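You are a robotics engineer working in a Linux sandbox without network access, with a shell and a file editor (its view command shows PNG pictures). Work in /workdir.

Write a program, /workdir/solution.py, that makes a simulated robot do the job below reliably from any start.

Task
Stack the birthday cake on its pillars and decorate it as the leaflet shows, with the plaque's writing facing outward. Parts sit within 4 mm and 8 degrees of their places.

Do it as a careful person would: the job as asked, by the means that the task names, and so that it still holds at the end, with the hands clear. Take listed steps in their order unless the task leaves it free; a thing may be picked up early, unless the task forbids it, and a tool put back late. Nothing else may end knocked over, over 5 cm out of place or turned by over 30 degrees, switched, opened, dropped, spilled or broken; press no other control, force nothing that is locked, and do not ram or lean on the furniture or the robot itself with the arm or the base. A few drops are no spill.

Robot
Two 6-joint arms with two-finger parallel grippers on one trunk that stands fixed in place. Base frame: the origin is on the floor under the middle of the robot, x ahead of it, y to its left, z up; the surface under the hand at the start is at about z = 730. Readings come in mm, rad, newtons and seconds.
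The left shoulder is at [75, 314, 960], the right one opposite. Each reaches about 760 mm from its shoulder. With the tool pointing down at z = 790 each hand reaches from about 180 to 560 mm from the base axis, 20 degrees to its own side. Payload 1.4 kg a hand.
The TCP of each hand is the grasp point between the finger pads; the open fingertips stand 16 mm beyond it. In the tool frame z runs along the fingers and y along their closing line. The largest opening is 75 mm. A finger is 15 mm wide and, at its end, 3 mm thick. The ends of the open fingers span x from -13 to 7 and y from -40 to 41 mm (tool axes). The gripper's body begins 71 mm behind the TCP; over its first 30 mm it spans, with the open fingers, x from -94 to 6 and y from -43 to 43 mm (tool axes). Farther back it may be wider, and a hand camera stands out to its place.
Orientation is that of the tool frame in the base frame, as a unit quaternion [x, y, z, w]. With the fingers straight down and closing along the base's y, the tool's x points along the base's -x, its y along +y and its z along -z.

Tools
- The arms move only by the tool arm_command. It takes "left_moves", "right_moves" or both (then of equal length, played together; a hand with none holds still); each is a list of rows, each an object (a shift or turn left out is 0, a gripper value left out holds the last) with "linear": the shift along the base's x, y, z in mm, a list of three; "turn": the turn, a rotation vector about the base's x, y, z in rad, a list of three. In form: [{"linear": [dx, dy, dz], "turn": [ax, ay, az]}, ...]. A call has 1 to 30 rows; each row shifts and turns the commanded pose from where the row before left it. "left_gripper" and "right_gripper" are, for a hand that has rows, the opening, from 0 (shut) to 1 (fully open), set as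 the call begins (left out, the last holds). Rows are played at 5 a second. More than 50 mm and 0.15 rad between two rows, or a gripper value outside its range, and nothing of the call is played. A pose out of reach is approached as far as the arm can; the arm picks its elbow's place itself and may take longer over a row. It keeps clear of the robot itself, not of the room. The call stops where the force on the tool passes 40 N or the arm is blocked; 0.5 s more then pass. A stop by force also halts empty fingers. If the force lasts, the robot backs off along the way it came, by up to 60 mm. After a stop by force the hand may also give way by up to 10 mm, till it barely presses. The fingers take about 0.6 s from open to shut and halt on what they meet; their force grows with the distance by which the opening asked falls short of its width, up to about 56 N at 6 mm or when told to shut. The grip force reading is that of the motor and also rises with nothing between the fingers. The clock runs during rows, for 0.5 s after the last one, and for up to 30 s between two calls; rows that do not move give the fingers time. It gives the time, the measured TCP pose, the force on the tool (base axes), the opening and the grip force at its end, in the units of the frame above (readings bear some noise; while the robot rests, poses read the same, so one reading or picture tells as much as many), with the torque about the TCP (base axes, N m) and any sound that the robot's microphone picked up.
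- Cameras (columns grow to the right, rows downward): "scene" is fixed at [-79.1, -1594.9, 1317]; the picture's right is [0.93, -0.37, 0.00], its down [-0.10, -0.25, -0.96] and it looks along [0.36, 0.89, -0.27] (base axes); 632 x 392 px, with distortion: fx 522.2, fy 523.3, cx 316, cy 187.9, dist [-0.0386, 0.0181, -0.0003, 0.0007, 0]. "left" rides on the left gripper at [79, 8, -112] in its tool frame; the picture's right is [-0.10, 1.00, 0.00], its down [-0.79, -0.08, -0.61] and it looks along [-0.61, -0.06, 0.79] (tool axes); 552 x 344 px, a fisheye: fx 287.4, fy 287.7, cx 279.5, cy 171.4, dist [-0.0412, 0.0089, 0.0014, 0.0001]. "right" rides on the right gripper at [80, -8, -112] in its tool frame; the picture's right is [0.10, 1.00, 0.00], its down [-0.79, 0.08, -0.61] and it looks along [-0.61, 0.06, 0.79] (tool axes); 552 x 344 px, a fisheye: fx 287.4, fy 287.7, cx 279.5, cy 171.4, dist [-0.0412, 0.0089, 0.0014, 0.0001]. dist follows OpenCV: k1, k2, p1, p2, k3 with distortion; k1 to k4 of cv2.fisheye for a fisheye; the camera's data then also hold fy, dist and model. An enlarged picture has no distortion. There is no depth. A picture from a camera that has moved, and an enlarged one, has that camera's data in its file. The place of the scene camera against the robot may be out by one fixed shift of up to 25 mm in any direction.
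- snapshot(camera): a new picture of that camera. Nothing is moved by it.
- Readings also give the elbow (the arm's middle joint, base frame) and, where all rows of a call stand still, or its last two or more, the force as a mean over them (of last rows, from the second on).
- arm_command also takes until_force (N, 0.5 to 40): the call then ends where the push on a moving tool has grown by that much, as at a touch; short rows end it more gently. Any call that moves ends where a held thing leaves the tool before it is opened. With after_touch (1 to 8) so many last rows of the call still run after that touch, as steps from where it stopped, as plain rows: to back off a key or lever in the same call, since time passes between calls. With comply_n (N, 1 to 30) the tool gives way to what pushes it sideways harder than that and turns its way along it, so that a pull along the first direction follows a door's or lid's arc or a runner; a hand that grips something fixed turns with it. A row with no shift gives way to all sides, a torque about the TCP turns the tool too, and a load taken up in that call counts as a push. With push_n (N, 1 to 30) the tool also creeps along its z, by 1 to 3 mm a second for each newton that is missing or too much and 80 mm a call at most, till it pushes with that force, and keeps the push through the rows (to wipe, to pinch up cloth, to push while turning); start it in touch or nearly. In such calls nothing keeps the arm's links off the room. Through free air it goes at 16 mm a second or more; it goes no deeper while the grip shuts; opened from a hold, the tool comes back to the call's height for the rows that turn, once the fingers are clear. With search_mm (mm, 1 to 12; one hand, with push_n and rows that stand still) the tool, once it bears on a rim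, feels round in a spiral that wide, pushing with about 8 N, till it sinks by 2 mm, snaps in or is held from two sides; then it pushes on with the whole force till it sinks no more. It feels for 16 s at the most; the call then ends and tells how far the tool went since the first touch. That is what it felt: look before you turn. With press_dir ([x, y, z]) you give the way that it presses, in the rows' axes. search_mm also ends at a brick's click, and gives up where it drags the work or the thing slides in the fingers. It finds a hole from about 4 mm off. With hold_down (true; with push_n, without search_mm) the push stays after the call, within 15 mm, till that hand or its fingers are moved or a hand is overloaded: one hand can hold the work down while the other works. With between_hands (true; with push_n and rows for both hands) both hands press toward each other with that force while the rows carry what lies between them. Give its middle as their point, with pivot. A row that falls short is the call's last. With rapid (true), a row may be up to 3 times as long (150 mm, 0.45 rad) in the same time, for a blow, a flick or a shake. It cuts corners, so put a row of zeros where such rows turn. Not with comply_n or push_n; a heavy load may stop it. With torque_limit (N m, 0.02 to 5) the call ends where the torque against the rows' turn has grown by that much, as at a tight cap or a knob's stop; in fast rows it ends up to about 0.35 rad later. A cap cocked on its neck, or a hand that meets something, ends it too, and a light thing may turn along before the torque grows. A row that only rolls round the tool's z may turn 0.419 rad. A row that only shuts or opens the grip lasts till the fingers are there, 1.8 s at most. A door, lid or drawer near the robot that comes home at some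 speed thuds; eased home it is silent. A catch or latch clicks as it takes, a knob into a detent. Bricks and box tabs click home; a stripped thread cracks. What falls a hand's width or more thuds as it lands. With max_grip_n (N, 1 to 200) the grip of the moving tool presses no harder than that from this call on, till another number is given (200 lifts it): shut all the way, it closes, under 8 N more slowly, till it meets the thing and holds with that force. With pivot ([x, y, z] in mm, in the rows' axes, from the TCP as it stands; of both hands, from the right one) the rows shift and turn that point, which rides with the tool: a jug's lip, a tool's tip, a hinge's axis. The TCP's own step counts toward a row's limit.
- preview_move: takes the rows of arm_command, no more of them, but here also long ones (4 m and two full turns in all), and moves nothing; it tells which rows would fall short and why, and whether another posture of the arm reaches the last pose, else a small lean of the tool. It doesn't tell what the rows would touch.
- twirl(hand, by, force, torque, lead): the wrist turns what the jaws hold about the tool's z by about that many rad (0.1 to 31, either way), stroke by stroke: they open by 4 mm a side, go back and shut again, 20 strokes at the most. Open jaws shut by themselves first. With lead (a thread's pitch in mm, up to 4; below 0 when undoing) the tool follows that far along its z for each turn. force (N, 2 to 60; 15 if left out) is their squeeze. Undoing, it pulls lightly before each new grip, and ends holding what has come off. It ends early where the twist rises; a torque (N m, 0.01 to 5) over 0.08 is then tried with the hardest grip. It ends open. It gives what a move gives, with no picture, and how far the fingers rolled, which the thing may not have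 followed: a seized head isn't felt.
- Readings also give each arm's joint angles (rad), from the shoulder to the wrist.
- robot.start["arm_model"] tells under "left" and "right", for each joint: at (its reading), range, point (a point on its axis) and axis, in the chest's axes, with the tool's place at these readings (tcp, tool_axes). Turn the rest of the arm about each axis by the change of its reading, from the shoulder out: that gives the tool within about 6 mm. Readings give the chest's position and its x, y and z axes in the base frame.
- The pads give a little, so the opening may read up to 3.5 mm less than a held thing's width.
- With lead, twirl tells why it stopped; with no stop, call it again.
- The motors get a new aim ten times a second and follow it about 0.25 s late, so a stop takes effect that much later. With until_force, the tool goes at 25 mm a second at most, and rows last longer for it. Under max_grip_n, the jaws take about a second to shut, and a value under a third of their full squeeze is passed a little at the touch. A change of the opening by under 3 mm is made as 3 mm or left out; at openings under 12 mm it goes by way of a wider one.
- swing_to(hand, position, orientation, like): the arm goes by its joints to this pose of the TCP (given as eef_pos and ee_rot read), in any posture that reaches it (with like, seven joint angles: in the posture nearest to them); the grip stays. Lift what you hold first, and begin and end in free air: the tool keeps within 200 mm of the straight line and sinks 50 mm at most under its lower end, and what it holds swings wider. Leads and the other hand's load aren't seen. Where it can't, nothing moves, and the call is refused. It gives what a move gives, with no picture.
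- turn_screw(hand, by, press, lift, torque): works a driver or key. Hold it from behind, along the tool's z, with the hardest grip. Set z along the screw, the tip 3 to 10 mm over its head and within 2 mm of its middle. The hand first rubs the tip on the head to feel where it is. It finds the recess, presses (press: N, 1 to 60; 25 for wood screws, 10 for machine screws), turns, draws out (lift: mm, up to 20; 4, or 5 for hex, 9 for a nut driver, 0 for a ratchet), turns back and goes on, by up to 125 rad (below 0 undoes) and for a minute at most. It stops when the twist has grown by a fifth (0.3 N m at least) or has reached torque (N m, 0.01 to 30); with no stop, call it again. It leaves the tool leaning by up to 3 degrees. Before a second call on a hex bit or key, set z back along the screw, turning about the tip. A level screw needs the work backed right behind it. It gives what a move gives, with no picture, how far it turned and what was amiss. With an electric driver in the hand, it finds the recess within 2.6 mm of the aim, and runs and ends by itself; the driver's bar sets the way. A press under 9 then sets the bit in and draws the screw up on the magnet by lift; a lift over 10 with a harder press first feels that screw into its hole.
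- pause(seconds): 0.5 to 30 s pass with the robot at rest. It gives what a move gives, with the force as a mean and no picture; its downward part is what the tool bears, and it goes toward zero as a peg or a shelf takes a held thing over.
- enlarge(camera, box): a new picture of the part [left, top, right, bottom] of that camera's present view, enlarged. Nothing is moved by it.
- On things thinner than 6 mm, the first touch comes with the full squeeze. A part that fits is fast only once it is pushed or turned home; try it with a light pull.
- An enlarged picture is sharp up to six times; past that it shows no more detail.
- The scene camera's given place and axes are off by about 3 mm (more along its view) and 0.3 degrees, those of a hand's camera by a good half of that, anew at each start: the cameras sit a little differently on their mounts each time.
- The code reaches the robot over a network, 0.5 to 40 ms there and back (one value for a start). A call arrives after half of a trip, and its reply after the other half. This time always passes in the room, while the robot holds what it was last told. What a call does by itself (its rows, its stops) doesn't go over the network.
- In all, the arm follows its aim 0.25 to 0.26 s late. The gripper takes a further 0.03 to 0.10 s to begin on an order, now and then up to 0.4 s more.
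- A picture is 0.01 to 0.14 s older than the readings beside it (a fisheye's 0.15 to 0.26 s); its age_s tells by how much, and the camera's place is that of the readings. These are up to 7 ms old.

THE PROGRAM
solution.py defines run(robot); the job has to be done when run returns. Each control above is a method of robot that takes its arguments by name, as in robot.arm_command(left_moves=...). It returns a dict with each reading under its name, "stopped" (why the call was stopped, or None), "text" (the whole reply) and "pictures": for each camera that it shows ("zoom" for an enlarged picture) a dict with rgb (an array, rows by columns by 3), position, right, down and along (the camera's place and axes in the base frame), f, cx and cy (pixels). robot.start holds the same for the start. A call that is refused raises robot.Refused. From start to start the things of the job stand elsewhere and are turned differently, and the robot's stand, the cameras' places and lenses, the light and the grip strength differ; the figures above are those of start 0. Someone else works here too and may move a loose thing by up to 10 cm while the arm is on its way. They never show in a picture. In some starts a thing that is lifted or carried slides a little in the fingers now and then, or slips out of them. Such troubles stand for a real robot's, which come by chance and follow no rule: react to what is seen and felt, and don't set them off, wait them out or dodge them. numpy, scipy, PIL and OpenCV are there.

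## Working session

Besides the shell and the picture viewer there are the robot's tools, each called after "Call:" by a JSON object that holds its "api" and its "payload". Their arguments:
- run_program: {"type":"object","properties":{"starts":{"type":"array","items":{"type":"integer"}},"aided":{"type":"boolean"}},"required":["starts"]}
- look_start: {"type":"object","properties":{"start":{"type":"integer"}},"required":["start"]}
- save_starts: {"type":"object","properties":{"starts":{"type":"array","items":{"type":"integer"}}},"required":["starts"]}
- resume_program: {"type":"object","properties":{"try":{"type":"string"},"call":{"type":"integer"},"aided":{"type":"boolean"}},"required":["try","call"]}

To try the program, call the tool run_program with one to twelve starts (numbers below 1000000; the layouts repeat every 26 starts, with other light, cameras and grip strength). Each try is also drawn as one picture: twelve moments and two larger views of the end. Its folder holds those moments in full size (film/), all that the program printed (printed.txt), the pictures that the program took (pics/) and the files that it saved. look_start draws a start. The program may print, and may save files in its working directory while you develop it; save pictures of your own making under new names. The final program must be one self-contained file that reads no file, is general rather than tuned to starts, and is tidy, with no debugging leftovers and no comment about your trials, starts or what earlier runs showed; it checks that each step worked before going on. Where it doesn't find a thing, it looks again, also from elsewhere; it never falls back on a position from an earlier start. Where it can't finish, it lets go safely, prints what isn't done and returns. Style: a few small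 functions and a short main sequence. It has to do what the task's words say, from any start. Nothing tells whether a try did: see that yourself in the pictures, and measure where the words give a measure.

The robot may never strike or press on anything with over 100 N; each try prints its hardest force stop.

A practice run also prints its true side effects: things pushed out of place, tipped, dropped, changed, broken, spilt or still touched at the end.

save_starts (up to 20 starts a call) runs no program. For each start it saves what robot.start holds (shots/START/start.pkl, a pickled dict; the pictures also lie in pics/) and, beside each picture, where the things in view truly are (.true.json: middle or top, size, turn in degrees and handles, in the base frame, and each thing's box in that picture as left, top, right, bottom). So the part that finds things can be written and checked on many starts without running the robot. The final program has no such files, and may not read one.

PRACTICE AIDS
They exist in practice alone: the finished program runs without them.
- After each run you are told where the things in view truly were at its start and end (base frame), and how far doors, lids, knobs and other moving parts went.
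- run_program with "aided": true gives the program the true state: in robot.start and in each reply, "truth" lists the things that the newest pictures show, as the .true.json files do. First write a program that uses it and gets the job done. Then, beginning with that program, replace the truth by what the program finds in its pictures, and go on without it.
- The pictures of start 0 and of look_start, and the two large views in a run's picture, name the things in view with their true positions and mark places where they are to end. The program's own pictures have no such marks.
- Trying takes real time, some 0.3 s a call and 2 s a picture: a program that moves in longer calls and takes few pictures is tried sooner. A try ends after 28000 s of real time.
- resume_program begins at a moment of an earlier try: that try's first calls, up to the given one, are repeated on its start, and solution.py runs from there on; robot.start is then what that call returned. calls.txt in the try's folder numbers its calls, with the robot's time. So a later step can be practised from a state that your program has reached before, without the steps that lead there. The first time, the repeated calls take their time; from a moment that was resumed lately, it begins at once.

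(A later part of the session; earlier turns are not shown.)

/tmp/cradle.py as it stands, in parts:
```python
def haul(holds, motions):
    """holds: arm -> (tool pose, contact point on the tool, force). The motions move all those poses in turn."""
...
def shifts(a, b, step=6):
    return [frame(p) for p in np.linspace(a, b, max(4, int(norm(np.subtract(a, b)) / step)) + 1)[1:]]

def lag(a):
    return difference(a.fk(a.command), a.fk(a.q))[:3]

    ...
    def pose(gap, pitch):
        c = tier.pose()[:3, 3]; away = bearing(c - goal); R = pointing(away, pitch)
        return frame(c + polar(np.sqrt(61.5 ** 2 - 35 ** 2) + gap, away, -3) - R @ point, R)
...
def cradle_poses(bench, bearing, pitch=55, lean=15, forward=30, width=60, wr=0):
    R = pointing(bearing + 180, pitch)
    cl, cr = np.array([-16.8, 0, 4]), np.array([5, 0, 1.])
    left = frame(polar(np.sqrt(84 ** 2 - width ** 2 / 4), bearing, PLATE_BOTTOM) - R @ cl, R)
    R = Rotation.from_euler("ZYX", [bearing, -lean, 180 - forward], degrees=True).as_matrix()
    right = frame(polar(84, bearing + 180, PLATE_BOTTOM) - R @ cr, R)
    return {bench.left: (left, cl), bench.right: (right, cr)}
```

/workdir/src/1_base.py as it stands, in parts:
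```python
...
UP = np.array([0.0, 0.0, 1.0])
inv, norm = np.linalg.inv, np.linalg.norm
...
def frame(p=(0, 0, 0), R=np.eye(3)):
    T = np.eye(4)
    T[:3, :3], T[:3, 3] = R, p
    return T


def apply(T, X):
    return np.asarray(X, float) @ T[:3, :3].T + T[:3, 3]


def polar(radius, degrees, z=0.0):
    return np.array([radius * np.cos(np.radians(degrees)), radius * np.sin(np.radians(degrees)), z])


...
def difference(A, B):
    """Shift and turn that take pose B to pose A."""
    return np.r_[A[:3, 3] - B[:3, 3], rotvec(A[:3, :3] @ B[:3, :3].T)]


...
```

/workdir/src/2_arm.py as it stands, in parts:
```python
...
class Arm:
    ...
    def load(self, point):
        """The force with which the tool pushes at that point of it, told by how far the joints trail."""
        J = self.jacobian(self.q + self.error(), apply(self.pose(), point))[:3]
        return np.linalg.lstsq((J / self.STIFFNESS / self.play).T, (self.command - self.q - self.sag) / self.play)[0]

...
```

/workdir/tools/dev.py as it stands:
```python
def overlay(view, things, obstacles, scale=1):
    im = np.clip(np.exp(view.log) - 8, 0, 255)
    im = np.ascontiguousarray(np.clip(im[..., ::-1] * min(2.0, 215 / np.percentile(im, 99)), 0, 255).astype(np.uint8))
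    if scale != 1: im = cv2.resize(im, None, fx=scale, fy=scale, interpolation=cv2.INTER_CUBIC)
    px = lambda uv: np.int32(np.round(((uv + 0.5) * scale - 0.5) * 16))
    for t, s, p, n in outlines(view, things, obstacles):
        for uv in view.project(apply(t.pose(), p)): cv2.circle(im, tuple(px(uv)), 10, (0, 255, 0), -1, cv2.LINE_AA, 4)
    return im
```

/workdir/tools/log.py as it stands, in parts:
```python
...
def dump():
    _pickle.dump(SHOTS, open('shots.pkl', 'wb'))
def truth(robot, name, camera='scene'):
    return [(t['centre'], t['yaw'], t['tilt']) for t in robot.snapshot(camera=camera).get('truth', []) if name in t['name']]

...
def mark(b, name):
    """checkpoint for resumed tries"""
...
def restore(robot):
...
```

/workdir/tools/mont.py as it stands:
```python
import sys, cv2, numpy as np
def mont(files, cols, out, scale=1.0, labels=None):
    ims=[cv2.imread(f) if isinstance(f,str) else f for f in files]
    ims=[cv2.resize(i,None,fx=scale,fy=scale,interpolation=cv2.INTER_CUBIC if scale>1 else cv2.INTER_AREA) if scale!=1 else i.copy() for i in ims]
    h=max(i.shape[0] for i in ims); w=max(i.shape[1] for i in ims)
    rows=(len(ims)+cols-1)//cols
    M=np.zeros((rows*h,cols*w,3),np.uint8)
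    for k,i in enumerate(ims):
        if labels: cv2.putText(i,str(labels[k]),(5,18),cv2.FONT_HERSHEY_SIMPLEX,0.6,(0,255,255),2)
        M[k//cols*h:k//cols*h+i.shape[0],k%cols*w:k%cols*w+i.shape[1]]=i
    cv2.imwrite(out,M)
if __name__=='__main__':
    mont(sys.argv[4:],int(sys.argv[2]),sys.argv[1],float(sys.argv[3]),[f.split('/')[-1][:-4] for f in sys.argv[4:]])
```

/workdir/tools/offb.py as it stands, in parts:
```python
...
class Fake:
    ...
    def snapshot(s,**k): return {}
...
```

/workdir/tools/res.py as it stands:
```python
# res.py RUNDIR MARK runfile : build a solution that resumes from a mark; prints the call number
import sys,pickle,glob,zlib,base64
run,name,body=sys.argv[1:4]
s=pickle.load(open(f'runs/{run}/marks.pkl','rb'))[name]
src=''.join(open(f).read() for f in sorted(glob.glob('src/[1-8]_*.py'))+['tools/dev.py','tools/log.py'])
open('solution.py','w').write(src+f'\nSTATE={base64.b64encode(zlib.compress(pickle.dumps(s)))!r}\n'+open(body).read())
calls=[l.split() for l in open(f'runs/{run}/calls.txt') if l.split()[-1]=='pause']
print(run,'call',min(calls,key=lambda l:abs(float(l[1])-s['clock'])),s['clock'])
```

Call:
{"api": "run_program", "payload": {"starts": [29,33], "aided": true}}

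```text
start 29: the program ran to its end; ended at 103 s after 62 calls; force stops 0; side effects: none; picture: runs/031_start29/film.png
truly, at the start (base frame, mm): large cake tier middle [610.0, -39.0, 775.0], turned -87.0 degrees; small cake tier middle [564.0, -293.0, 807.0], turned -94.0 degrees; pink sugar rose middle [510.0, 382.0, 760.0], turned -91.0 degrees; yellow sugar rose middle [509.0, 330.0, 760.0], turned -91.0 degrees; pink sugar rose middle [507.0, 278.0, 760.0], turned -91.0 degrees; yellow sugar rose middle [506.0, 226.0, 760.0], turned -91.0 degrees; yellow sugar rose middle [505.0, 174.0, 760.0], turned -91.0 degrees; pink sugar rose middle [561.0, 380.0, 760.0], turned -91.0 degrees; yellow sugar rose middle [559.0, 328.0, 760.0], turned -91.0 degrees; pink sugar rose middle [558.0, 276.0, 760.0], turned -91.0 degrees; gold crown middle [557.0, 224.0, 765.0], turned -91.0 degrees; blue candle middle [556.0, 172.0, 782.0], turned -91.0 degrees; blue candle middle [612.0, 379.0, 782.0], turned -91.0 degrees; blue candle middle [610.0, 327.0, 782.0], turned -91.0 degrees; blue candle middle [609.0, 275.0, 782.0], turned -91.0 degrees; blue candle middle [608.0, 223.0, 782.0], turned -91.0 degrees
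truly, at the end (base frame, mm): large cake tier middle [610.0, -39.0, 775.0], turned -87.0 degrees; small cake tier middle [407.0, -255.0, 807.0], turned -95.0 degrees; pink sugar rose middle [510.0, 382.0, 760.0], turned -91.0 degrees; yellow sugar rose middle [509.0, 330.0, 760.0], turned -91.0 degrees; pink sugar rose middle [507.0, 278.0, 760.0], turned -91.0 degrees; yellow sugar rose middle [506.0, 226.0, 760.0], turned -91.0 degrees; yellow sugar rose middle [505.0, 174.0, 760.0], turned -91.0 degrees; pink sugar rose middle [561.0, 380.0, 760.0], turned -91.0 degrees; yellow sugar rose middle [559.0, 328.0, 760.0], turned -91.0 degrees; pink sugar rose middle [558.0, 276.0, 760.0], turned -91.0 degrees; gold crown middle [557.0, 224.0, 765.0], turned -91.0 degrees; blue candle middle [556.0, 172.0, 782.0], turned -91.0 degrees; blue candle middle [612.0, 379.0, 782.0], turned -91.0 degrees; blue candle middle [610.0, 327.0, 782.0], turned -91.0 degrees; blue candle middle [609.0, 275.0, 782.0], turned -91.0 degrees; blue candle middle [608.0, 223.0, 782.0], turned -91.0 degrees
block [ 392.2 -439.2  779.1] tier [ 574.6 -293.3  843.9] [([564.0, -293.0, 807.0], -94.0, 0)]
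pitch 30 err [ 8.6 -3.2  1.4] [([564.0, -293.0, 807.0], -94.0, 0)]
pulled [-55.5  10.7  -3.7] lag [-32.6   8.   -9.1] load [-4.8  1.   1.1] [0.69] [ 523.5 -277.   843.9] -4 [([515.0, -281.0, 805.0], -95.0, 2)]
pulled [-52.1  10.5   0.8] lag [-39.3   6.2 -14.6] load [-5.5  1.1  0.7] [0.64] [ 475.4 -265.7  843.8] -4 [([470.0, -269.0, 805.0], -96.0, 2)]
pulled [-51.2   8.8   0.7] lag [-40.8   5.  -14. ] load [-6.1  1.   1.7] [0.65] [ 429.6 -255.9  843.8] -4 [([425.0, -258.0, 805.0], -96.0, 2)]
pulled [-18.    1.5   3. ] lag [-42.6   3.9 -15.2] load [-6.   0.9  1.1] [0.68] [ 415.8 -253.8  843.7] -4 [([412.0, -255.0, 805.0], -95.0, 2)]
pulled [-6.9  0.9  2. ] lag [-39.5   4.  -13.4] load [-5.3  0.9  0.7] [0.69] [ 410.4 -252.7  843.6] -4 [([407.0, -254.0, 805.0], -95.0, 2)]
right [-0.3  1.   1.4  0.9  1.   0.6] 16.107848863614855
dict_values([np.float64(0.6545454545454545), np.float64(0.6307692307692307)])
dict_values([np.float64(0.6166666666666667), np.float64(0.6262626262626263)])
dict_values([np.float64(0.6952380952380952)])
dict_values([np.float64(0.6185567010309279)])
[ 1.7 -3.1 -5.5] [ 0.2  0.4 -0.1]
left [ 1.1  0.9  1.7 -0.4  1.9  0.3] 13.059161902272095
dict_values([np.float64(0.7887323943661971), np.float64(0.4090909090909091)])
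dict_values([np.float64(0.6071428571428571), np.float64(0.34146341463414637)])
dict_values([np.float64(0.3333333333333333)])
dict_values([np.float64(0.4146341463414634)])
[-3.9  1.8  1. ] [-0.3  0.  -0. ]
tier [ 414.  -252.8  844. ] [([407.0, -255.0, 807.0], -95.0, 0)]
MARK pre 102.5

start 33: the program ran to its end; ended at 93 s after 56 calls; force stops 0; side effects: none; picture: runs/031_start33/film.png
truly, at the start (base frame, mm): large cake tier middle [566.0, -34.0, 775.0], turned -84.0 degrees; small cake tier middle [550.0, -293.0, 807.0], turned -87.0 degrees; pink sugar rose middle [400.0, 349.0, 760.0], turned -62.0 degrees; yellow sugar rose middle [425.0, 304.0, 760.0], turned -62.0 degrees; pink sugar rose middle [449.0, 258.0, 760.0], turned -62.0 degrees; yellow sugar rose middle [474.0, 212.0, 760.0], turned -62.0 degrees; yellow sugar rose middle [499.0, 167.0, 760.0], turned -62.0 degrees; pink sugar rose middle [445.0, 374.0, 760.0], turned -62.0 degrees; yellow sugar rose middle [470.0, 328.0, 760.0], turned -62.0 degrees; pink sugar rose middle [494.0, 282.0, 760.0], turned -62.0 degrees; gold crown middle [519.0, 237.0, 765.0], turned -62.0 degrees; blue candle middle [544.0, 191.0, 782.0], turned -62.0 degrees; blue candle middle [490.0, 398.0, 782.0], turned -62.0 degrees; blue candle middle [514.0, 352.0, 782.0], turned -62.0 degrees; blue candle middle [539.0, 307.0, 782.0], turned -62.0 degrees; blue candle middle [564.0, 261.0, 782.0], turned -62.0 degrees
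truly, at the end (base frame, mm): large cake tier middle [566.0, -34.0, 775.0], turned -84.0 degrees; small cake tier middle [416.0, -254.0, 807.0], turned -89.0 degrees; pink sugar rose middle [400.0, 349.0, 760.0], turned -62.0 degrees; yellow sugar rose middle [425.0, 304.0, 760.0], turned -62.0 degrees; pink sugar rose middle [449.0, 258.0, 760.0], turned -62.0 degrees; yellow sugar rose middle [474.0, 212.0, 760.0], turned -62.0 degrees; yellow sugar rose middle [499.0, 167.0, 760.0], turned -62.0 degrees; pink sugar rose middle [445.0, 374.0, 760.0], turned -62.0 degrees; yellow sugar rose middle [470.0, 328.0, 760.0], turned -62.0 degrees; pink sugar rose middle [494.0, 282.0, 760.0], turned -62.0 degrees; gold crown middle [519.0, 237.0, 765.0], turned -62.0 degrees; blue candle middle [544.0, 191.0, 782.0], turned -62.0 degrees; blue candle middle [490.0, 398.0, 782.0], turned -62.0 degrees; blue candle middle [514.0, 352.0, 782.0], turned -62.0 degrees; blue candle middle [539.0, 307.0, 782.0], turned -62.0 degrees; blue candle middle [564.0, 261.0, 782.0], turned -62.0 degrees
block [ 370.5 -426.   779.1] tier [ 543.6 -288.   844.1] [([550.0, -293.0, 807.0], -87.0, 0)]
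pitch 25 err [ 5.8  0.1 -6.8] [([550.0, -293.0, 807.0], -87.0, 0)]
pulled [-57.3  16.8  -5.8] lag [-27.6   8.1  -6. ] load [-3.6  1.3  0.5] [0.6] [ 482. -277.  844.] 2 [([492.0, -279.0, 806.0], -88.0, 1)]
pulled [-53.6  16.2  -1. ] lag [-33.6   7.  -10.8] load [-3.7  1.3 -0.8] [0.61] [ 428.7 -260.6  843.9] 2 [([440.0, -262.0, 805.0], -89.0, 1)]
pulled [-24.1   8.4   0.2] lag [-32.    5.2 -10.9] load [-3.2  1.  -1.5] [0.62] [ 404.9 -252.   843.9] 2 [([415.0, -254.0, 805.0], -89.0, 1)]
right [-0.3  0.9  1.5  0.7  1.   0.5] 16.70937380221777
dict_values([np.float64(0.7169811320754716), np.float64(0.8369565217391305)])
dict_values([np.float64(0.6944444444444444), np.float64(0.6829268292682927)])
dict_values([np.float64(0.6046511627906976)])
dict_values([np.float64(0.6236559139784946)])
[ 0.8 -3.  -5.4] [ 0.1  0.6 -0.2]
left [ 1.1  0.9  1.7 -0.4  1.9  0.3] 12.790329380460179
dict_values([np.float64(0.821917808219178), np.float64(0.43243243243243246)])
dict_values([np.float64(0.6666666666666666), np.float64(0.3684210526315789)])
dict_values([np.float64(0.36585365853658536)])
dict_values([np.float64(0.30952380952380953)])
[-4.1  2.   0.7] [-0.1 -0.3 -0.5]
tier [ 403.4 -252.7  844.1] [([416.0, -254.0, 807.0], -89.0, 0)]
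MARK pre 92.8
```

```bash
cd /workdir; python3 tools/mont.py view/m1.png 3 0.9 $(ls runs/031_start29/ov_*.jpg | tail -5) $(ls runs/031_start33/ov_*.jpg | tail -1)
cat > /tmp/run2.py <<'E'
def run(robot):
  try:
    bench=restore(robot); L,R=bench.left,bench.right; tier=bench.tier
    B=140; G=cradle_poses(bench,B); T0={a:frame(tier.pose()[:3,3])@G[a][0] for a in G}
    u={L:-polar(1,B),R:polar(1,B)}; z=[0]
    def go(h,sq,w):
        haul({a:(T0[a],G[a][1],sq*u[a]+w*UP) for a in G},shifts(z[0]*UP,h*UP,3)); z[0]=h
        print(h,sq,w,*[f"{difference(a.pose(),T0[a])[:3]} lag {norm(lag(a)):.0f} {a.load(G[a][1])} |" for a in G],truth(robot,'small','right'))
    go(0,0.7,0); go(0,2,0.8); go(0,3.2,1.8); go(6,3.2,2.3); go(12,3.2,2.5); go(20,3.2,2.5); go(30,3.2,2.5)
    robot.snapshot(camera='left'); mark(bench,'up')
    go(20,3.2,2.5); go(10,3.2,2.5)
    for sq in (2.8,2.4,2.0,1.6,1.2): go(10,sq,2.5)
    go(0,1,0.5); go(0,0,0)
  finally: dump()
E
cat /tmp/cradle.py /tmp/run2.py > /tmp/b.py; python3 tools/res.py 031_start29 pre /tmp/b.py
```

```text
031_start29 call ['62', '102.5', 's', 'pause'] 102.5
```

View /workdir/view/m1.png

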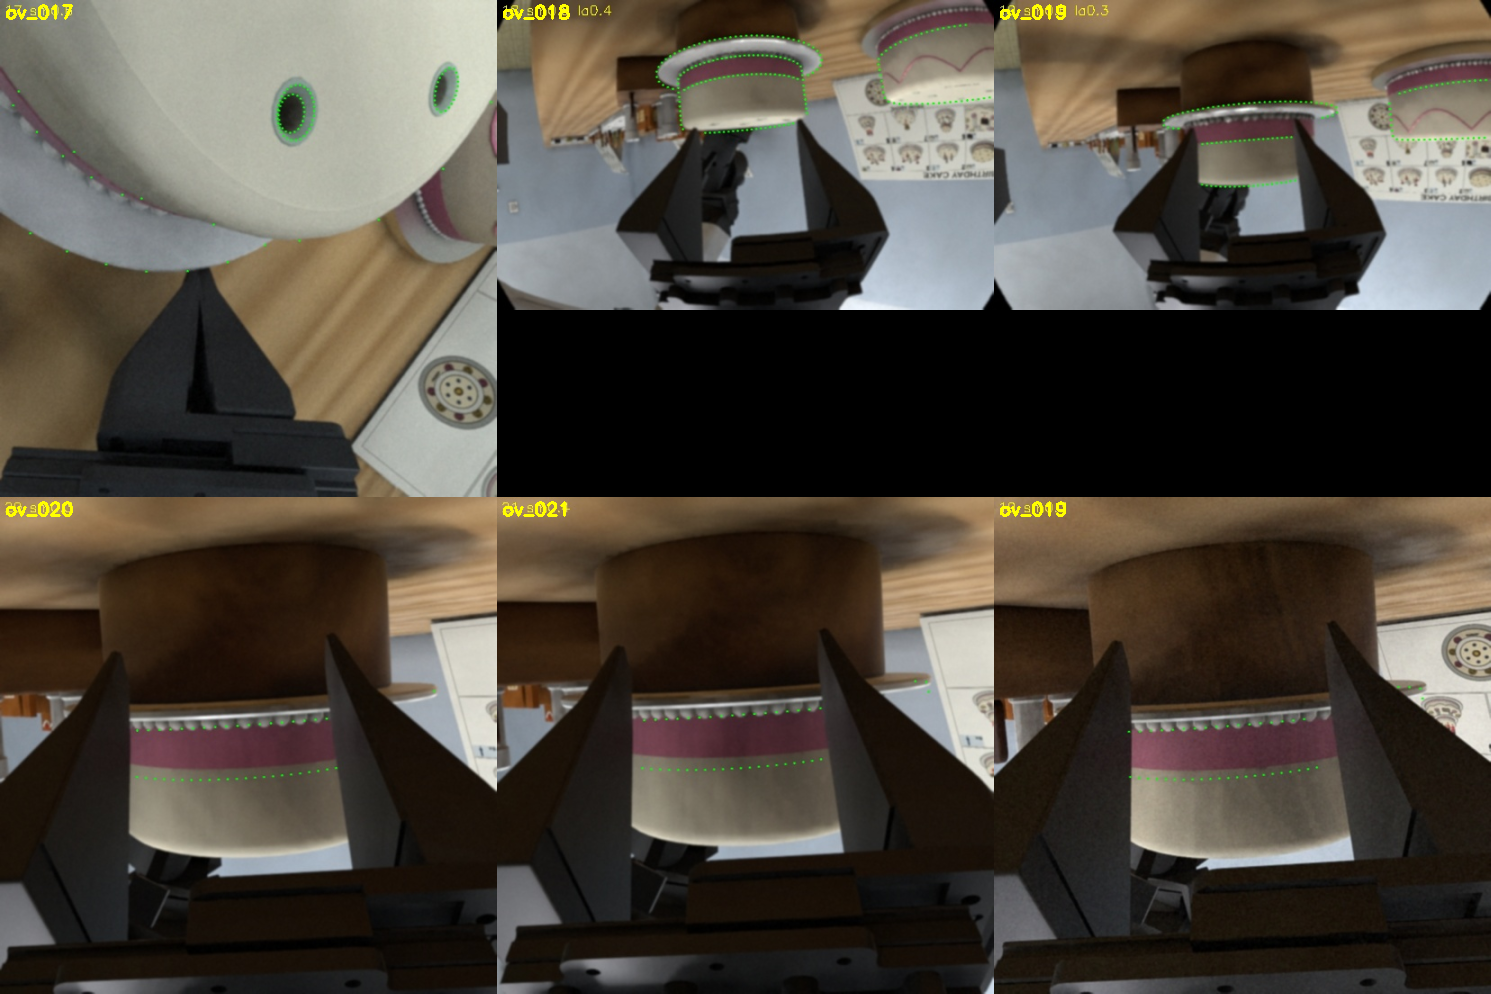

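Call:
{"api": "resume_program", "payload": {"try": "031_start29", "call": 62, "aided": true}}

```text
start 29: the program ran to its end; ended at 132 s after 34 calls; force stops 0; side effects: cake high broken; cake high is still touched; picture: runs/032_start29/film.png
truly, at the start (base frame, mm): large cake tier middle [610.0, -39.0, 775.0], turned -87.0 degrees; small cake tier middle [564.0, -293.0, 807.0], turned -94.0 degrees; pink sugar rose middle [510.0, 382.0, 760.0], turned -91.0 degrees; yellow sugar rose middle [509.0, 330.0, 760.0], turned -91.0 degrees; pink sugar rose middle [507.0, 278.0, 760.0], turned -91.0 degrees; yellow sugar rose middle [506.0, 226.0, 760.0], turned -91.0 degrees; yellow sugar rose middle [505.0, 174.0, 760.0], turned -91.0 degrees; pink sugar rose middle [561.0, 380.0, 760.0], turned -91.0 degrees; yellow sugar rose middle [559.0, 328.0, 760.0], turned -91.0 degrees; pink sugar rose middle [558.0, 276.0, 760.0], turned -91.0 degrees; gold crown middle [557.0, 224.0, 765.0], turned -91.0 degrees; blue candle middle [556.0, 172.0, 782.0], turned -91.0 degrees; blue candle middle [612.0, 379.0, 782.0], turned -91.0 degrees; blue candle middle [610.0, 327.0, 782.0], turned -91.0 degrees; blue candle middle [609.0, 275.0, 782.0], turned -91.0 degrees; blue candle middle [608.0, 223.0, 782.0], turned -91.0 degrees
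truly, at the end (base frame, mm): large cake tier middle [610.0, -39.0, 775.0], turned -87.0 degrees; small cake tier middle [411.0, -258.0, 807.0], turned -95.0 degrees; pink sugar rose middle [510.0, 382.0, 760.0], turned -91.0 degrees; yellow sugar rose middle [509.0, 330.0, 760.0], turned -91.0 degrees; pink sugar rose middle [507.0, 278.0, 760.0], turned -91.0 degrees; yellow sugar rose middle [506.0, 226.0, 760.0], turned -91.0 degrees; yellow sugar rose middle [505.0, 174.0, 760.0], turned -91.0 degrees; pink sugar rose middle [561.0, 380.0, 760.0], turned -91.0 degrees; yellow sugar rose middle [559.0, 328.0, 760.0], turned -91.0 degrees; pink sugar rose middle [558.0, 276.0, 760.0], turned -91.0 degrees; gold crown middle [557.0, 224.0, 765.0], turned -91.0 degrees; blue candle middle [556.0, 172.0, 782.0], turned -91.0 degrees; blue candle middle [612.0, 379.0, 782.0], turned -91.0 degrees; blue candle middle [610.0, 327.0, 782.0], turned -91.0 degrees; blue candle middle [609.0, 275.0, 782.0], turned -91.0 degrees; blue candle middle [608.0, 223.0, 782.0], turned -91.0 degrees
0 0.7 0 [0.3 0.  1.6] lag 8 [ 3.3 -3.3 -4.2] | [-1.5 -0.  -2.9] lag 12 [-0.1  1.6 -1.4] | [([407.0, -255.0, 807.0], -95.0, 0)]
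0 2 0.8 [ 1.2 -0.5  2.5] lag 16 [ 4.3 -4.4 -3.6] | [-2.9  0.9 -2.5] lag 17 [-1.2  1.8 -0.1] | [([407.0, -254.0, 807.0], -95.0, 0)]
0 3.2 1.8 [ 3.2 -2.7  5.2] lag 27 [ 4.5 -4.6 -2.4] | [-4.3  2.  -1.5] lag 21 [-1.2  2.2  0.7] | [([408.0, -255.0, 807.0], -96.0, 0)]
6 3.2 2.3 [ 4.  -3.6  8.5] lag 49 [ 0.6 -0.5  2.3] | [-3.9  1.7  2.1] lag 28 [-2.2  1.8  1.9] | [([408.0, -255.0, 807.0], -96.0, 0)]
12 3.2 2.5 [ 3.1 -2.4 11.8] lag 47 [-0.4  0.5  3.6] | [-2.9  1.7  9. ] lag 27 [-2.5  1.8  2.1] | [([407.0, -255.0, 809.0], -96.0, 2)]
20 3.2 2.5 [ 1.8 -2.3 17.8] lag 49 [-1.   1.   4.4] | [-2.5  1.7 16.7] lag 28 [-3.1  1.3  3. ] | [([406.0, -255.0, 813.0], -95.0, 5)]
30 3.2 2.5 [ 1.1 -1.5 26.6] lag 52 [-1.3  1.4  4.9] | [-3.   1.5 26.7] lag 28 [-2.8  0.8  3.5] | [([402.0, -257.0, 819.0], -94.0, 11)]
MARK up 116.1
20 3.2 2.5 [ 5.  -6.9 33.1] lag 18 [ 2.7 -3.6 -0.4] | [-8.1  5.2 28. ] lag 11 [ 0.1  2.  -0.8] | [([412.0, -261.0, 813.0], -96.0, 6)]
10 3.2 2.5 [  9.2 -15.4  39.3] lag 7 [ 2.4 -3.1 -1.9] | [-10.1   7.6  20.6] lag 14 [ 0.1  1.8 -2.1] | [([411.0, -258.0, 807.0], -95.0, 0)]
10 2.8 2.5 [  7.  -12.2  29.3] lag 3 [ 1.1 -1.5 -1.5] | [-9.3  7.9 20.6] lag 9 [ 0.4  1.  -1.8] | [([411.0, -258.0, 807.0], -95.0, 0)]
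10 2.4 2.5 [ 5.7 -9.8 26.4] lag 3 [ 1.4 -1.8 -1.4] | [-8.7  7.7 20.3] lag 7 [ 0.6  0.5 -1.5] | [([411.0, -258.0, 807.0], -95.0, 0)]
10 2.0 2.5 [ 5.3 -9.8 25.7] lag 4 [ 1.2 -1.5 -1.4] | [-8.1  7.1 20.3] lag 8 [ 0.8  0.2 -1.6] | [([411.0, -258.0, 807.0], -95.0, 0)]
10 1.6 2.5 [ 5.2 -9.5 25.5] lag 6 [ 1.2 -1.5 -1.6] | [-7.6  6.5 20.4] lag 9 [ 1.1  0.3 -1.9] | [([411.0, -258.0, 807.0], -95.0, 0)]
10 1.2 2.5 [ 5.2 -9.4 25.3] lag 8 [ 1.1 -1.4 -1.8] | [-6.9  6.7 20.2] lag 10 [ 1.3  0.3 -2. ] | [([411.0, -258.0, 807.0], -95.0, 0)]
0 1 0.5 [  7.  -12.9  23.8] lag 31 [ 2.1 -2.7 -4.3] | [-6.3  6.5 18.9] lag 27 [ 2.   1.4 -6.4] | [([411.0, -258.0, 807.0], -95.0, 0)]
0 0 0 [  5.4 -13.4  22.8] lag 45 [ 1.3 -1.7 -5.9] | [-6.1  6.4 18.3] lag 29 [ 2.8  1.4 -7.3] | [([411.0, -258.0, 807.0], -95.0, 0)]
```

```bash
cd /workdir; ls runs/032_start29/pics | grep png | tr '\n' ' '; python3 tools/mont.py view/m1.png 3 1 $(ls runs/032_start29/pics/*.png | sed -n '4p;5p;6p;7p;8p;9p')
```

```text
080_right.png 082_right.png 084_right.png 086_right.png 089_right.png 091_right.png 093_right.png 094_left.png 098_right.png 100_right.png 102_right.png 104_right.png 107_right.png 109_right.png 111_right.png 113_right.png 116_right.png 
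```

View /workdir/view/m1.png

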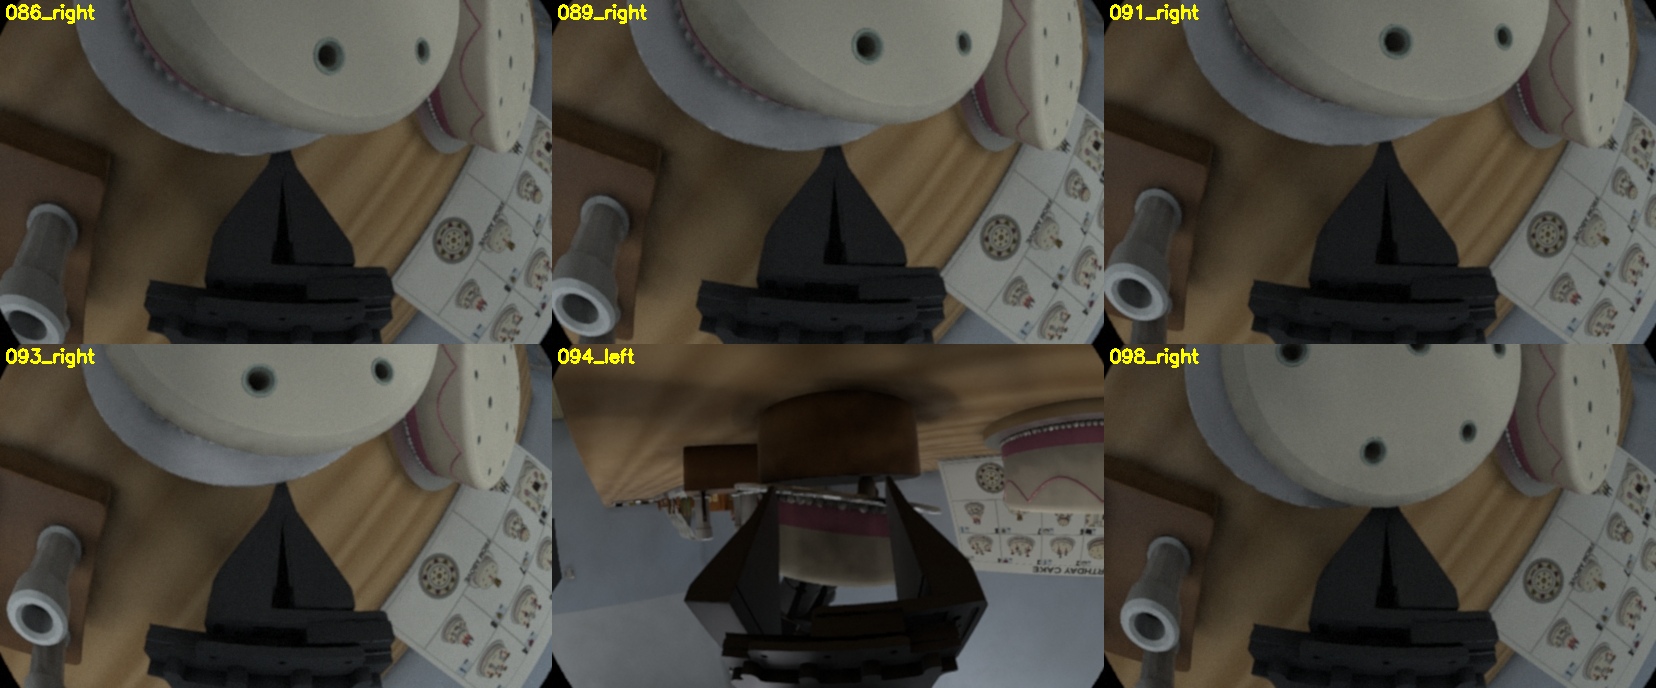

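```bash
cd /workdir; grep -n pause runs/032_start29/calls.txt; cat > solution.py <<'E'
def run(robot):
    r=robot.pause(seconds=0.5); print(r['text'][:700])
    robot.enlarge(camera='left',box=[160,80,400,260])
E
```

```text
62:62 102.5 s pause
78:78 116.1 s pause
```

Call:
{"api": "resume_program", "payload": {"try": "032_start29", "call": 78}}

```text
start 29: the program ran to its end; ended at 117 s after 2 calls; force stops 0; side effects: none; picture: runs/033_start29/film.png
truly, at the start (base frame, mm): large cake tier middle [610.0, -39.0, 775.0], turned -87.0 degrees; small cake tier middle [564.0, -293.0, 807.0], turned -94.0 degrees; pink sugar rose middle [510.0, 382.0, 760.0], turned -91.0 degrees; yellow sugar rose middle [509.0, 330.0, 760.0], turned -91.0 degrees; pink sugar rose middle [507.0, 278.0, 760.0], turned -91.0 degrees; yellow sugar rose middle [506.0, 226.0, 760.0], turned -91.0 degrees; yellow sugar rose middle [505.0, 174.0, 760.0], turned -91.0 degrees; pink sugar rose middle [561.0, 380.0, 760.0], turned -91.0 degrees; yellow sugar rose middle [559.0, 328.0, 760.0], turned -91.0 degrees; pink sugar rose middle [558.0, 276.0, 760.0], turned -91.0 degrees; gold crown middle [557.0, 224.0, 765.0], turned -91.0 degrees; blue candle middle [556.0, 172.0, 782.0], turned -91.0 degrees; blue candle middle [612.0, 379.0, 782.0], turned -91.0 degrees; blue candle middle [610.0, 327.0, 782.0], turned -91.0 degrees; blue candle middle [609.0, 275.0, 782.0], turned -91.0 degrees; blue candle middle [608.0, 223.0, 782.0], turned -91.0 degrees
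truly, at the end (base frame, mm): large cake tier middle [610.0, -39.0, 775.0], turned -87.0 degrees; small cake tier middle [402.0, -257.0, 818.0], turned -93.0 degrees; pink sugar rose middle [510.0, 382.0, 760.0], turned -91.0 degrees; yellow sugar rose middle [509.0, 330.0, 760.0], turned -91.0 degrees; pink sugar rose middle [507.0, 278.0, 760.0], turned -91.0 degrees; yellow sugar rose middle [506.0, 226.0, 760.0], turned -91.0 degrees; yellow sugar rose middle [505.0, 174.0, 760.0], turned -91.0 degrees; pink sugar rose middle [561.0, 380.0, 760.0], turned -91.0 degrees; yellow sugar rose middle [559.0, 328.0, 760.0], turned -91.0 degrees; pink sugar rose middle [558.0, 276.0, 760.0], turned -91.0 degrees; gold crown middle [557.0, 224.0, 765.0], turned -91.0 degrees; blue candle middle [556.0, 172.0, 782.0], turned -91.0 degrees; blue candle middle [612.0, 379.0, 782.0], turned -91.0 degrees; blue candle middle [610.0, 327.0, 782.0], turned -91.0 degrees; blue candle middle [609.0, 275.0, 782.0], turned -91.0 degrees; blue candle middle [608.0, 223.0, 782.0], turned -91.0 degrees
clock: 117.1
left_eef_pos: [335.4, -201.3, 813.1]
left_ee_rot: [0.298, 0.824, -0.189, 0.443]
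left_wrist_force: [-0.5, -0.8, -3.2]
left_mean force: [-0.46, -0.4, -3.81]
left_moment: [-0.03, 0.07, 0.07]
left_gripper_width: 60.1
left_finger_force: 0.0
left_joint angles: [1.143, 0.796, 0.0, 1.723, -0.346, 1.899, 0.274]
left_elbow: [146.8, 110.0, 1144.9]
right_eef_pos: [475.8, -304.5, 809.0]
right_ee_rot: [0.398, 0.876, 0.261, -0.079]
right_wrist_force: [1.5, -2.1, -2.3]
right_mean force: [2.39, -1.72, -2.65]
right_moment: [-0.05, -0.11, -0.01]
right_gripper_width: 0.0
right_finger_force: 46.4
right_joint angles: [-0.269, 0.918, 0.0, 1.347, 0.958, 1.026, 0.56]
right_elbow: [282.0, -361.1, 1120.1]
```

```bash
cd /workdir
cat > /tmp/run2.py <<'E'
def run(robot):
  try:
    bench=restore(robot); L,R=bench.left,bench.right; tier=bench.tier
    B=140; G=cradle_poses(bench,B); T0={a:frame(tier.pose()[:3,3])@G[a][0] for a in G}
    u={L:-polar(1,B),R:polar(1,B)}; z=[0]
    def go(h,sq,w):
        haul({a:(T0[a],G[a][1],sq*u[a]+w*UP) for a in G},shifts(z[0]*UP,h*UP,3)); z[0]=h
        r=robot.pause(seconds=0.5)
        print(r['clock'],h,sq,w,*[f"{difference(a.pose(),T0[a])[:3]} lag {norm(lag(a)):.0f} {np.array(r[a.side+'_mean force'])} |" for a in G],truth(robot,'small','right'))
    go(-3,0.7,0); go(-3,2.5,0.5); go(0,5,1.8); go(8,5,2.6); go(20,5,2.8)
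    for k in range(5):
        robot.pause(seconds=3); robot.enlarge(camera='left',box=[160,80,400,260]); print(truth(robot,'small','right'))
  finally: dump()
E
cat /tmp/cradle.py /tmp/run2.py > /tmp/b.py; python3 tools/res.py 031_start29 pre /tmp/b.py
```

```text
031_start29 call ['62', '102.5', 's', 'pause'] 102.5
```

Call:
{"api": "resume_program", "payload": {"try": "031_start29", "call": 62, "aided": true}}

```text
start 29: the program ran to its end; ended at 134 s after 30 calls; force stops 0; side effects: cake high is still touched; picture: runs/034_start29/film.png
truly, at the start (base frame, mm): large cake tier middle [610.0, -39.0, 775.0], turned -87.0 degrees; small cake tier middle [564.0, -293.0, 807.0], turned -94.0 degrees; pink sugar rose middle [510.0, 382.0, 760.0], turned -91.0 degrees; yellow sugar rose middle [509.0, 330.0, 760.0], turned -91.0 degrees; pink sugar rose middle [507.0, 278.0, 760.0], turned -91.0 degrees; yellow sugar rose middle [506.0, 226.0, 760.0], turned -91.0 degrees; yellow sugar rose middle [505.0, 174.0, 760.0], turned -91.0 degrees; pink sugar rose middle [561.0, 380.0, 760.0], turned -91.0 degrees; yellow sugar rose middle [559.0, 328.0, 760.0], turned -91.0 degrees; pink sugar rose middle [558.0, 276.0, 760.0], turned -91.0 degrees; gold crown middle [557.0, 224.0, 765.0], turned -91.0 degrees; blue candle middle [556.0, 172.0, 782.0], turned -91.0 degrees; blue candle middle [612.0, 379.0, 782.0], turned -91.0 degrees; blue candle middle [610.0, 327.0, 782.0], turned -91.0 degrees; blue candle middle [609.0, 275.0, 782.0], turned -91.0 degrees; blue candle middle [608.0, 223.0, 782.0], turned -91.0 degrees
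truly, at the end (base frame, mm): large cake tier middle [610.0, -39.0, 775.0], turned -87.0 degrees; small cake tier middle [401.0, -257.0, 817.0], turned -98.0 degrees; pink sugar rose middle [510.0, 382.0, 760.0], turned -91.0 degrees; yellow sugar rose middle [509.0, 330.0, 760.0], turned -91.0 degrees; pink sugar rose middle [507.0, 278.0, 760.0], turned -91.0 degrees; yellow sugar rose middle [506.0, 226.0, 760.0], turned -91.0 degrees; yellow sugar rose middle [505.0, 174.0, 760.0], turned -91.0 degrees; pink sugar rose middle [561.0, 380.0, 760.0], turned -91.0 degrees; yellow sugar rose middle [559.0, 328.0, 760.0], turned -91.0 degrees; pink sugar rose middle [558.0, 276.0, 760.0], turned -91.0 degrees; gold crown middle [557.0, 224.0, 765.0], turned -91.0 degrees; blue candle middle [556.0, 172.0, 782.0], turned -91.0 degrees; blue candle middle [612.0, 379.0, 782.0], turned -91.0 degrees; blue candle middle [610.0, 327.0, 782.0], turned -91.0 degrees; blue candle middle [609.0, 275.0, 782.0], turned -91.0 degrees; blue candle middle [608.0, 223.0, 782.0], turned -91.0 degrees
105.5 -3 0.7 0 [ 0.8 -0.2 -0.4] lag 8 [-2.7  4.2  1.4] | [-2.3  0.4 -5.9] lag 7 [ 2.2 -2.1 -0.3] | [([407.0, -255.0, 807.0], -95.0, 0)]
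108.3 -3 2.5 0.5 [ 2.  -1.3  0.7] lag 18 [-3.   4.1  1.2] | [-4.1  1.3 -5.4] lag 17 [ 1.7 -2.7 -1.1] | [([408.0, -255.0, 807.0], -96.0, 0)]
111.0 0 5 1.8 [ 4.5 -3.5  4.7] lag 47 [-3.5  3.2 -1. ] | [-5.1  2.8 -3.3] lag 29 [ 3.6 -4.2 -2.8] | [([408.0, -255.0, 807.0], -96.0, 0)]
113.8 8 5 2.6 [ 4.5 -3.6  8.2] lag 58 [-1.9  0.2 -3.8] | [-6.   2.6  3.1] lag 33 [ 3.8 -3.9 -3.7] | [([407.0, -254.0, 808.0], -96.0, 1)]
116.6 20 5 2.8 [ 2.5 -0.9 15. ] lag 67 [-1.2 -0.1 -4.5] | [-6.1  3.  16.7] lag 33 [ 3.  -3.1 -3.5] | [([404.0, -252.0, 813.0], -96.0, 4)]
[([403.0, -253.0, 813.0], -96.0, 6)]
[([403.0, -253.0, 813.0], -96.0, 6)]
[([403.0, -253.0, 813.0], -95.0, 6)]
[([401.0, -254.0, 815.0], -98.0, 7)]
[([401.0, -257.0, 817.0], -98.0, 9)]
```

```bash
cd /workdir; ls runs/034_start29/pics | grep png | tr '\n' ' '; python3 tools/mont.py view/m1.png 3 1 $(ls runs/034_start29/pics/*zoom*.png | sed -n '1p;3p;5p') $(ls runs/034_start29/pics/*right*.png | sed -n '2p;5p;10p')
```

```text
081_right.png 085_right.png 088_right.png 092_right.png 095_right.png 098_zoom.png 099_right.png 101_zoom.png 102_right.png 105_zoom.png 106_right.png 108_zoom.png 109_right.png 112_zoom.png 113_right.png 
```

View /workdir/view/m1.png

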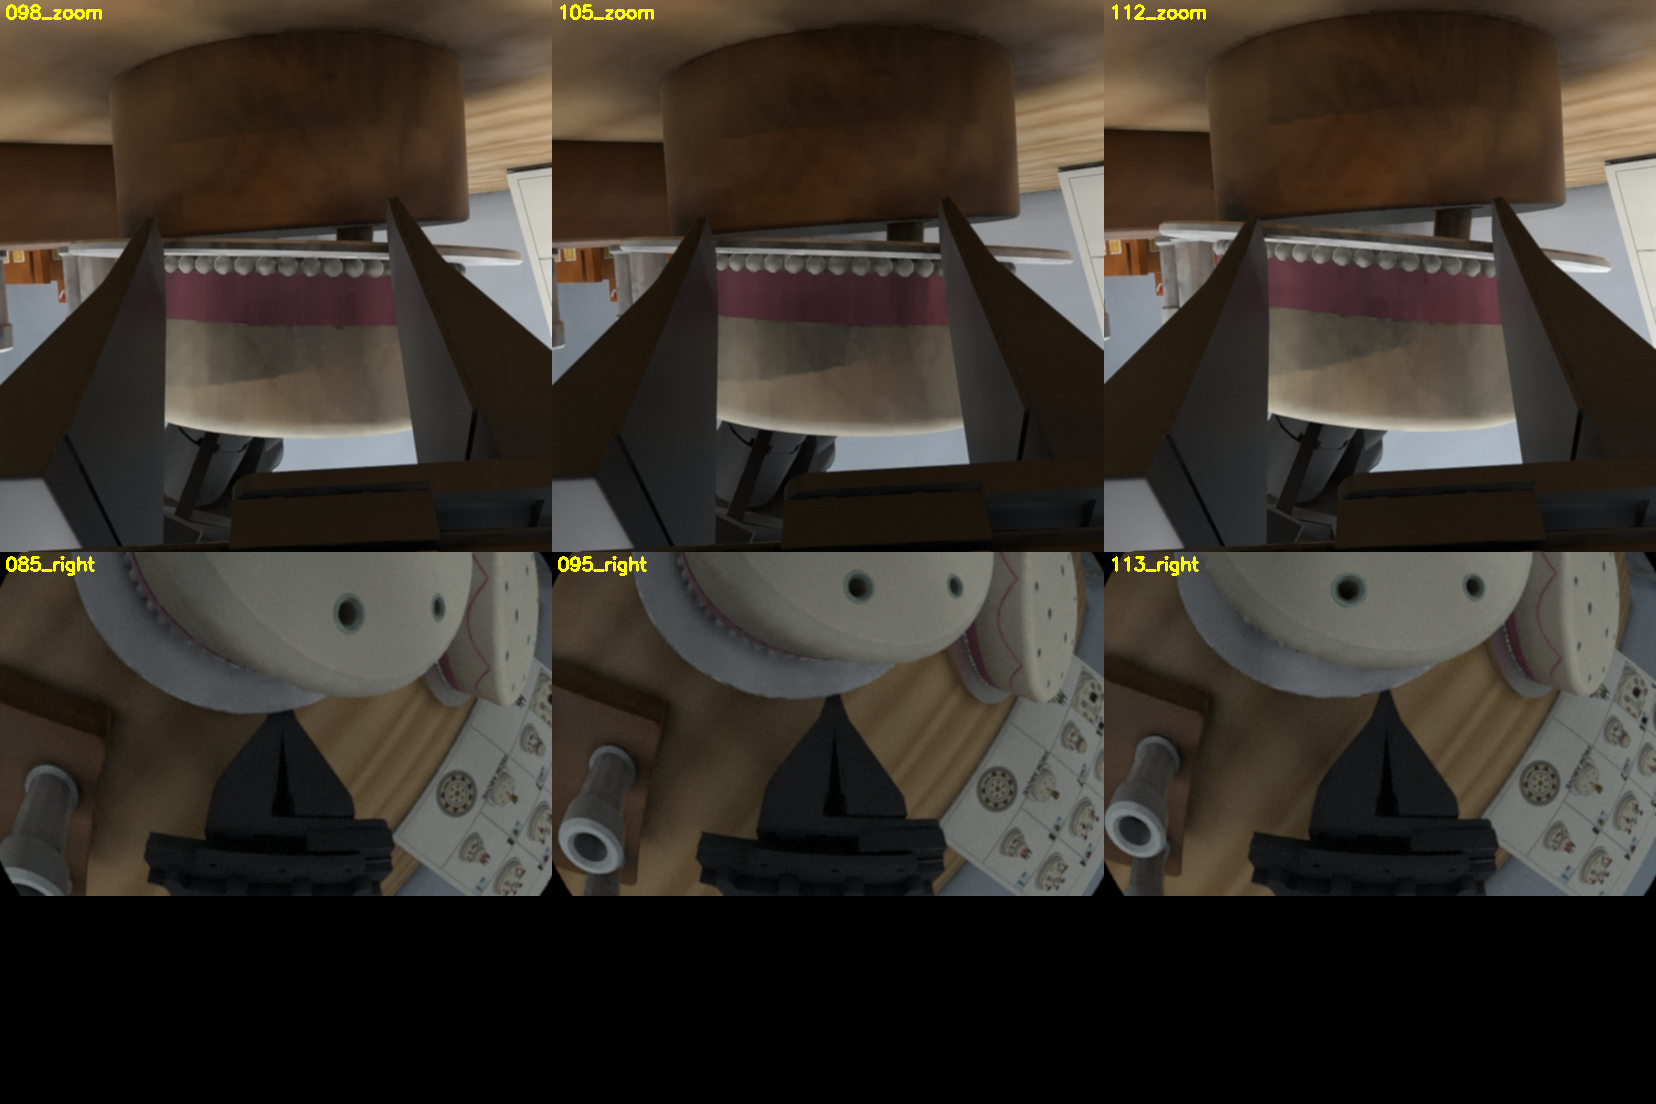

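```bash
cd /workdir; cat > /tmp/run2.py <<'E'
def run(robot):
  try:
    bench=restore(robot); L,R=bench.left,bench.right; tier=bench.tier
    B=140; G=cradle_poses(bench,B); T0={a:frame(tier.pose()[:3,3])@G[a][0] for a in G}
    u={L:-polar(1,B),R:polar(1,B)}
    def go(h0,h,sq,w,out=0):
        haul({a:(frame(-out*u[a])@T0[a],G[a][1],sq*u[a]+w*UP) for a in G},shifts(h0*UP,h*UP,3))
        r=robot.pause(seconds=0.5); s=''
        for a in G:
            c=apply(inv(a.pose()),apply(T0[a],G[a][1])); f=np.array(r[a.side+'_mean force']); d=a.pose()[:3,3]-T0[a][:3,3]
            s+=f" edge in tool {c} in {d@u[a]:.1f} z {d[2]:.1f} H {-f@u[a]:.1f} V {-f[2]:.1f} |"
        print(h,sq,w,s,truth(robot,'small','right') if h%8==0 else '')
    go(0,8,0,0,4); go(8,7,1.5,0); go(7,6,3,0)
    for h in range(4,-30,-4): go(h+4,h,3,-1)
  finally: dump()
E
cat /tmp/cradle.py /tmp/run2.py > /tmp/b.py; python3 tools/res.py 031_start29 pre /tmp/b.py
```

```text
031_start29 call ['62', '102.5', 's', 'pause'] 102.5
```

Call:
{"api": "resume_program", "payload": {"try": "031_start29", "call": 62, "aided": true}}

```text
start 29: the program ran to its end; ended at 136 s after 29 calls; force stops 0; side effects: none; picture: runs/035_start29/film.png
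truly, at the start (base frame, mm): large cake tier middle [610.0, -39.0, 775.0], turned -87.0 degrees; small cake tier middle [564.0, -293.0, 807.0], turned -94.0 degrees; pink sugar rose middle [510.0, 382.0, 760.0], turned -91.0 degrees; yellow sugar rose middle [509.0, 330.0, 760.0], turned -91.0 degrees; pink sugar rose middle [507.0, 278.0, 760.0], turned -91.0 degrees; yellow sugar rose middle [506.0, 226.0, 760.0], turned -91.0 degrees; yellow sugar rose middle [505.0, 174.0, 760.0], turned -91.0 degrees; pink sugar rose middle [561.0, 380.0, 760.0], turned -91.0 degrees; yellow sugar rose middle [559.0, 328.0, 760.0], turned -91.0 degrees; pink sugar rose middle [558.0, 276.0, 760.0], turned -91.0 degrees; gold crown middle [557.0, 224.0, 765.0], turned -91.0 degrees; blue candle middle [556.0, 172.0, 782.0], turned -91.0 degrees; blue candle middle [612.0, 379.0, 782.0], turned -91.0 degrees; blue candle middle [610.0, 327.0, 782.0], turned -91.0 degrees; blue candle middle [609.0, 275.0, 782.0], turned -91.0 degrees; blue candle middle [608.0, 223.0, 782.0], turned -91.0 degrees
truly, at the end (base frame, mm): large cake tier middle [610.0, -39.0, 775.0], turned -87.0 degrees; small cake tier middle [408.0, -255.0, 807.0], turned -96.0 degrees; pink sugar rose middle [510.0, 382.0, 760.0], turned -91.0 degrees; yellow sugar rose middle [509.0, 330.0, 760.0], turned -91.0 degrees; pink sugar rose middle [507.0, 278.0, 760.0], turned -91.0 degrees; yellow sugar rose middle [506.0, 226.0, 760.0], turned -91.0 degrees; yellow sugar rose middle [505.0, 174.0, 760.0], turned -91.0 degrees; pink sugar rose middle [561.0, 380.0, 760.0], turned -91.0 degrees; yellow sugar rose middle [559.0, 328.0, 760.0], turned -91.0 degrees; pink sugar rose middle [558.0, 276.0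, 760.0], turned -91.0 degrees; gold crown middle [557.0, 224.0, 765.0], turned -91.0 degrees; blue candle middle [556.0, 172.0, 782.0], turned -91.0 degrees; blue candle middle [612.0, 379.0, 782.0], turned -91.0 degrees; blue candle middle [610.0, 327.0, 782.0], turned -91.0 degrees; blue candle middle [609.0, 275.0, 782.0], turned -91.0 degrees; blue candle middle [608.0, 223.0, 782.0], turned -91.0 degrees
8 0 0  edge in tool [-19.6  -0.5   9.3] in -6.0 z 0.9 H -0.9 V 1.9 | edge in tool [ 4.8 -0.1  3.2] in -0.3 z 1.8 H 1.2 V 1.9 | [([407.0, -255.0, 807.0], -95.0, 0)]
7 1.5 0  edge in tool [-11.4   0.    7.8] in 0.0 z 6.6 H 2.7 V 1.1 | edge in tool [ 3.9 -3.3  6.9] in -0.7 z 6.8 H 4.0 V -0.1 | 
6 3 0  edge in tool [-10.1  -0.6   7.4] in 1.1 z 7.4 H 3.4 V 0.5 | edge in tool [ 2.7 -2.   5.2] in 1.0 z 5.1 H 5.5 V -0.0 | 
4 3 -1  edge in tool [-9.4 -0.5  6.5] in 2.2 z 7.5 H 4.8 V -1.9 | edge in tool [ 1.7 -0.7  4.2] in 2.4 z 3.9 H 3.4 V -1.0 | 
0 3 -1  edge in tool [-13.   -0.7   4.1] in 2.1 z 3.1 H 3.4 V -1.4 | edge in tool [ 4.1 -0.1  2.5] in 0.6 z 1.5 H 1.5 V -2.3 | [([408.0, -255.0, 807.0], -96.0, 0)]
-4 3 -1  edge in tool [-14.8  -0.4   2.2] in 2.8 z 0.5 H 2.4 V -1.5 | edge in tool [ 3.5  3.  -2.8] in 2.7 z -4.3 H -0.6 V -1.4 | 
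-8 3 -1  edge in tool [-17.6  -0.4  -0.1] in 3.1 z -3.2 H 2.7 V -1.6 | edge in tool [ 3.6  4.9 -5.6] in 3.6 z -7.5 H 1.2 V -1.6 | [([408.0, -255.0, 807.0], -96.0, 0)]
-12 3 -1  edge in tool [-19.2   0.1  -1.4] in 3.3 z -5.3 H 5.5 V -2.9 | edge in tool [  3.7   8.4 -10.6] in 5.1 z -13.4 H 1.5 V -1.2 | 
-16 3 -1  edge in tool [-23.4   1.2  -4.9] in 4.0 z -10.7 H 4.5 V -1.5 | edge in tool [  3.7  11.8 -14.1] in 6.7 z -17.9 H -0.7 V -1.1 | [([408.0, -255.0, 807.0], -96.0, 0)]
-20 3 -1  edge in tool [-26.8   1.2  -7.4] in 4.1 z -14.9 H 2.3 V -1.6 | edge in tool [  3.9  13.5 -16.5] in 7.4 z -20.8 H -0.2 V -1.5 | 
-24 3 -1  edge in tool [-29.1   1.8  -9.1] in 4.4 z -17.8 H 2.1 V -1.4 | edge in tool [  3.9  16.6 -20.7] in 9.2 z -25.6 H -1.6 V -1.2 | [([408.0, -255.0, 807.0], -96.0, 0)]
-28 3 -1  edge in tool [-31.8   1.4 -11.4] in 4.9 z -21.3 H 1.8 V -1.6 | edge in tool [  4.9  18.  -23.8] in 9.2 z -29.2 H -1.5 V -1.1 |
```

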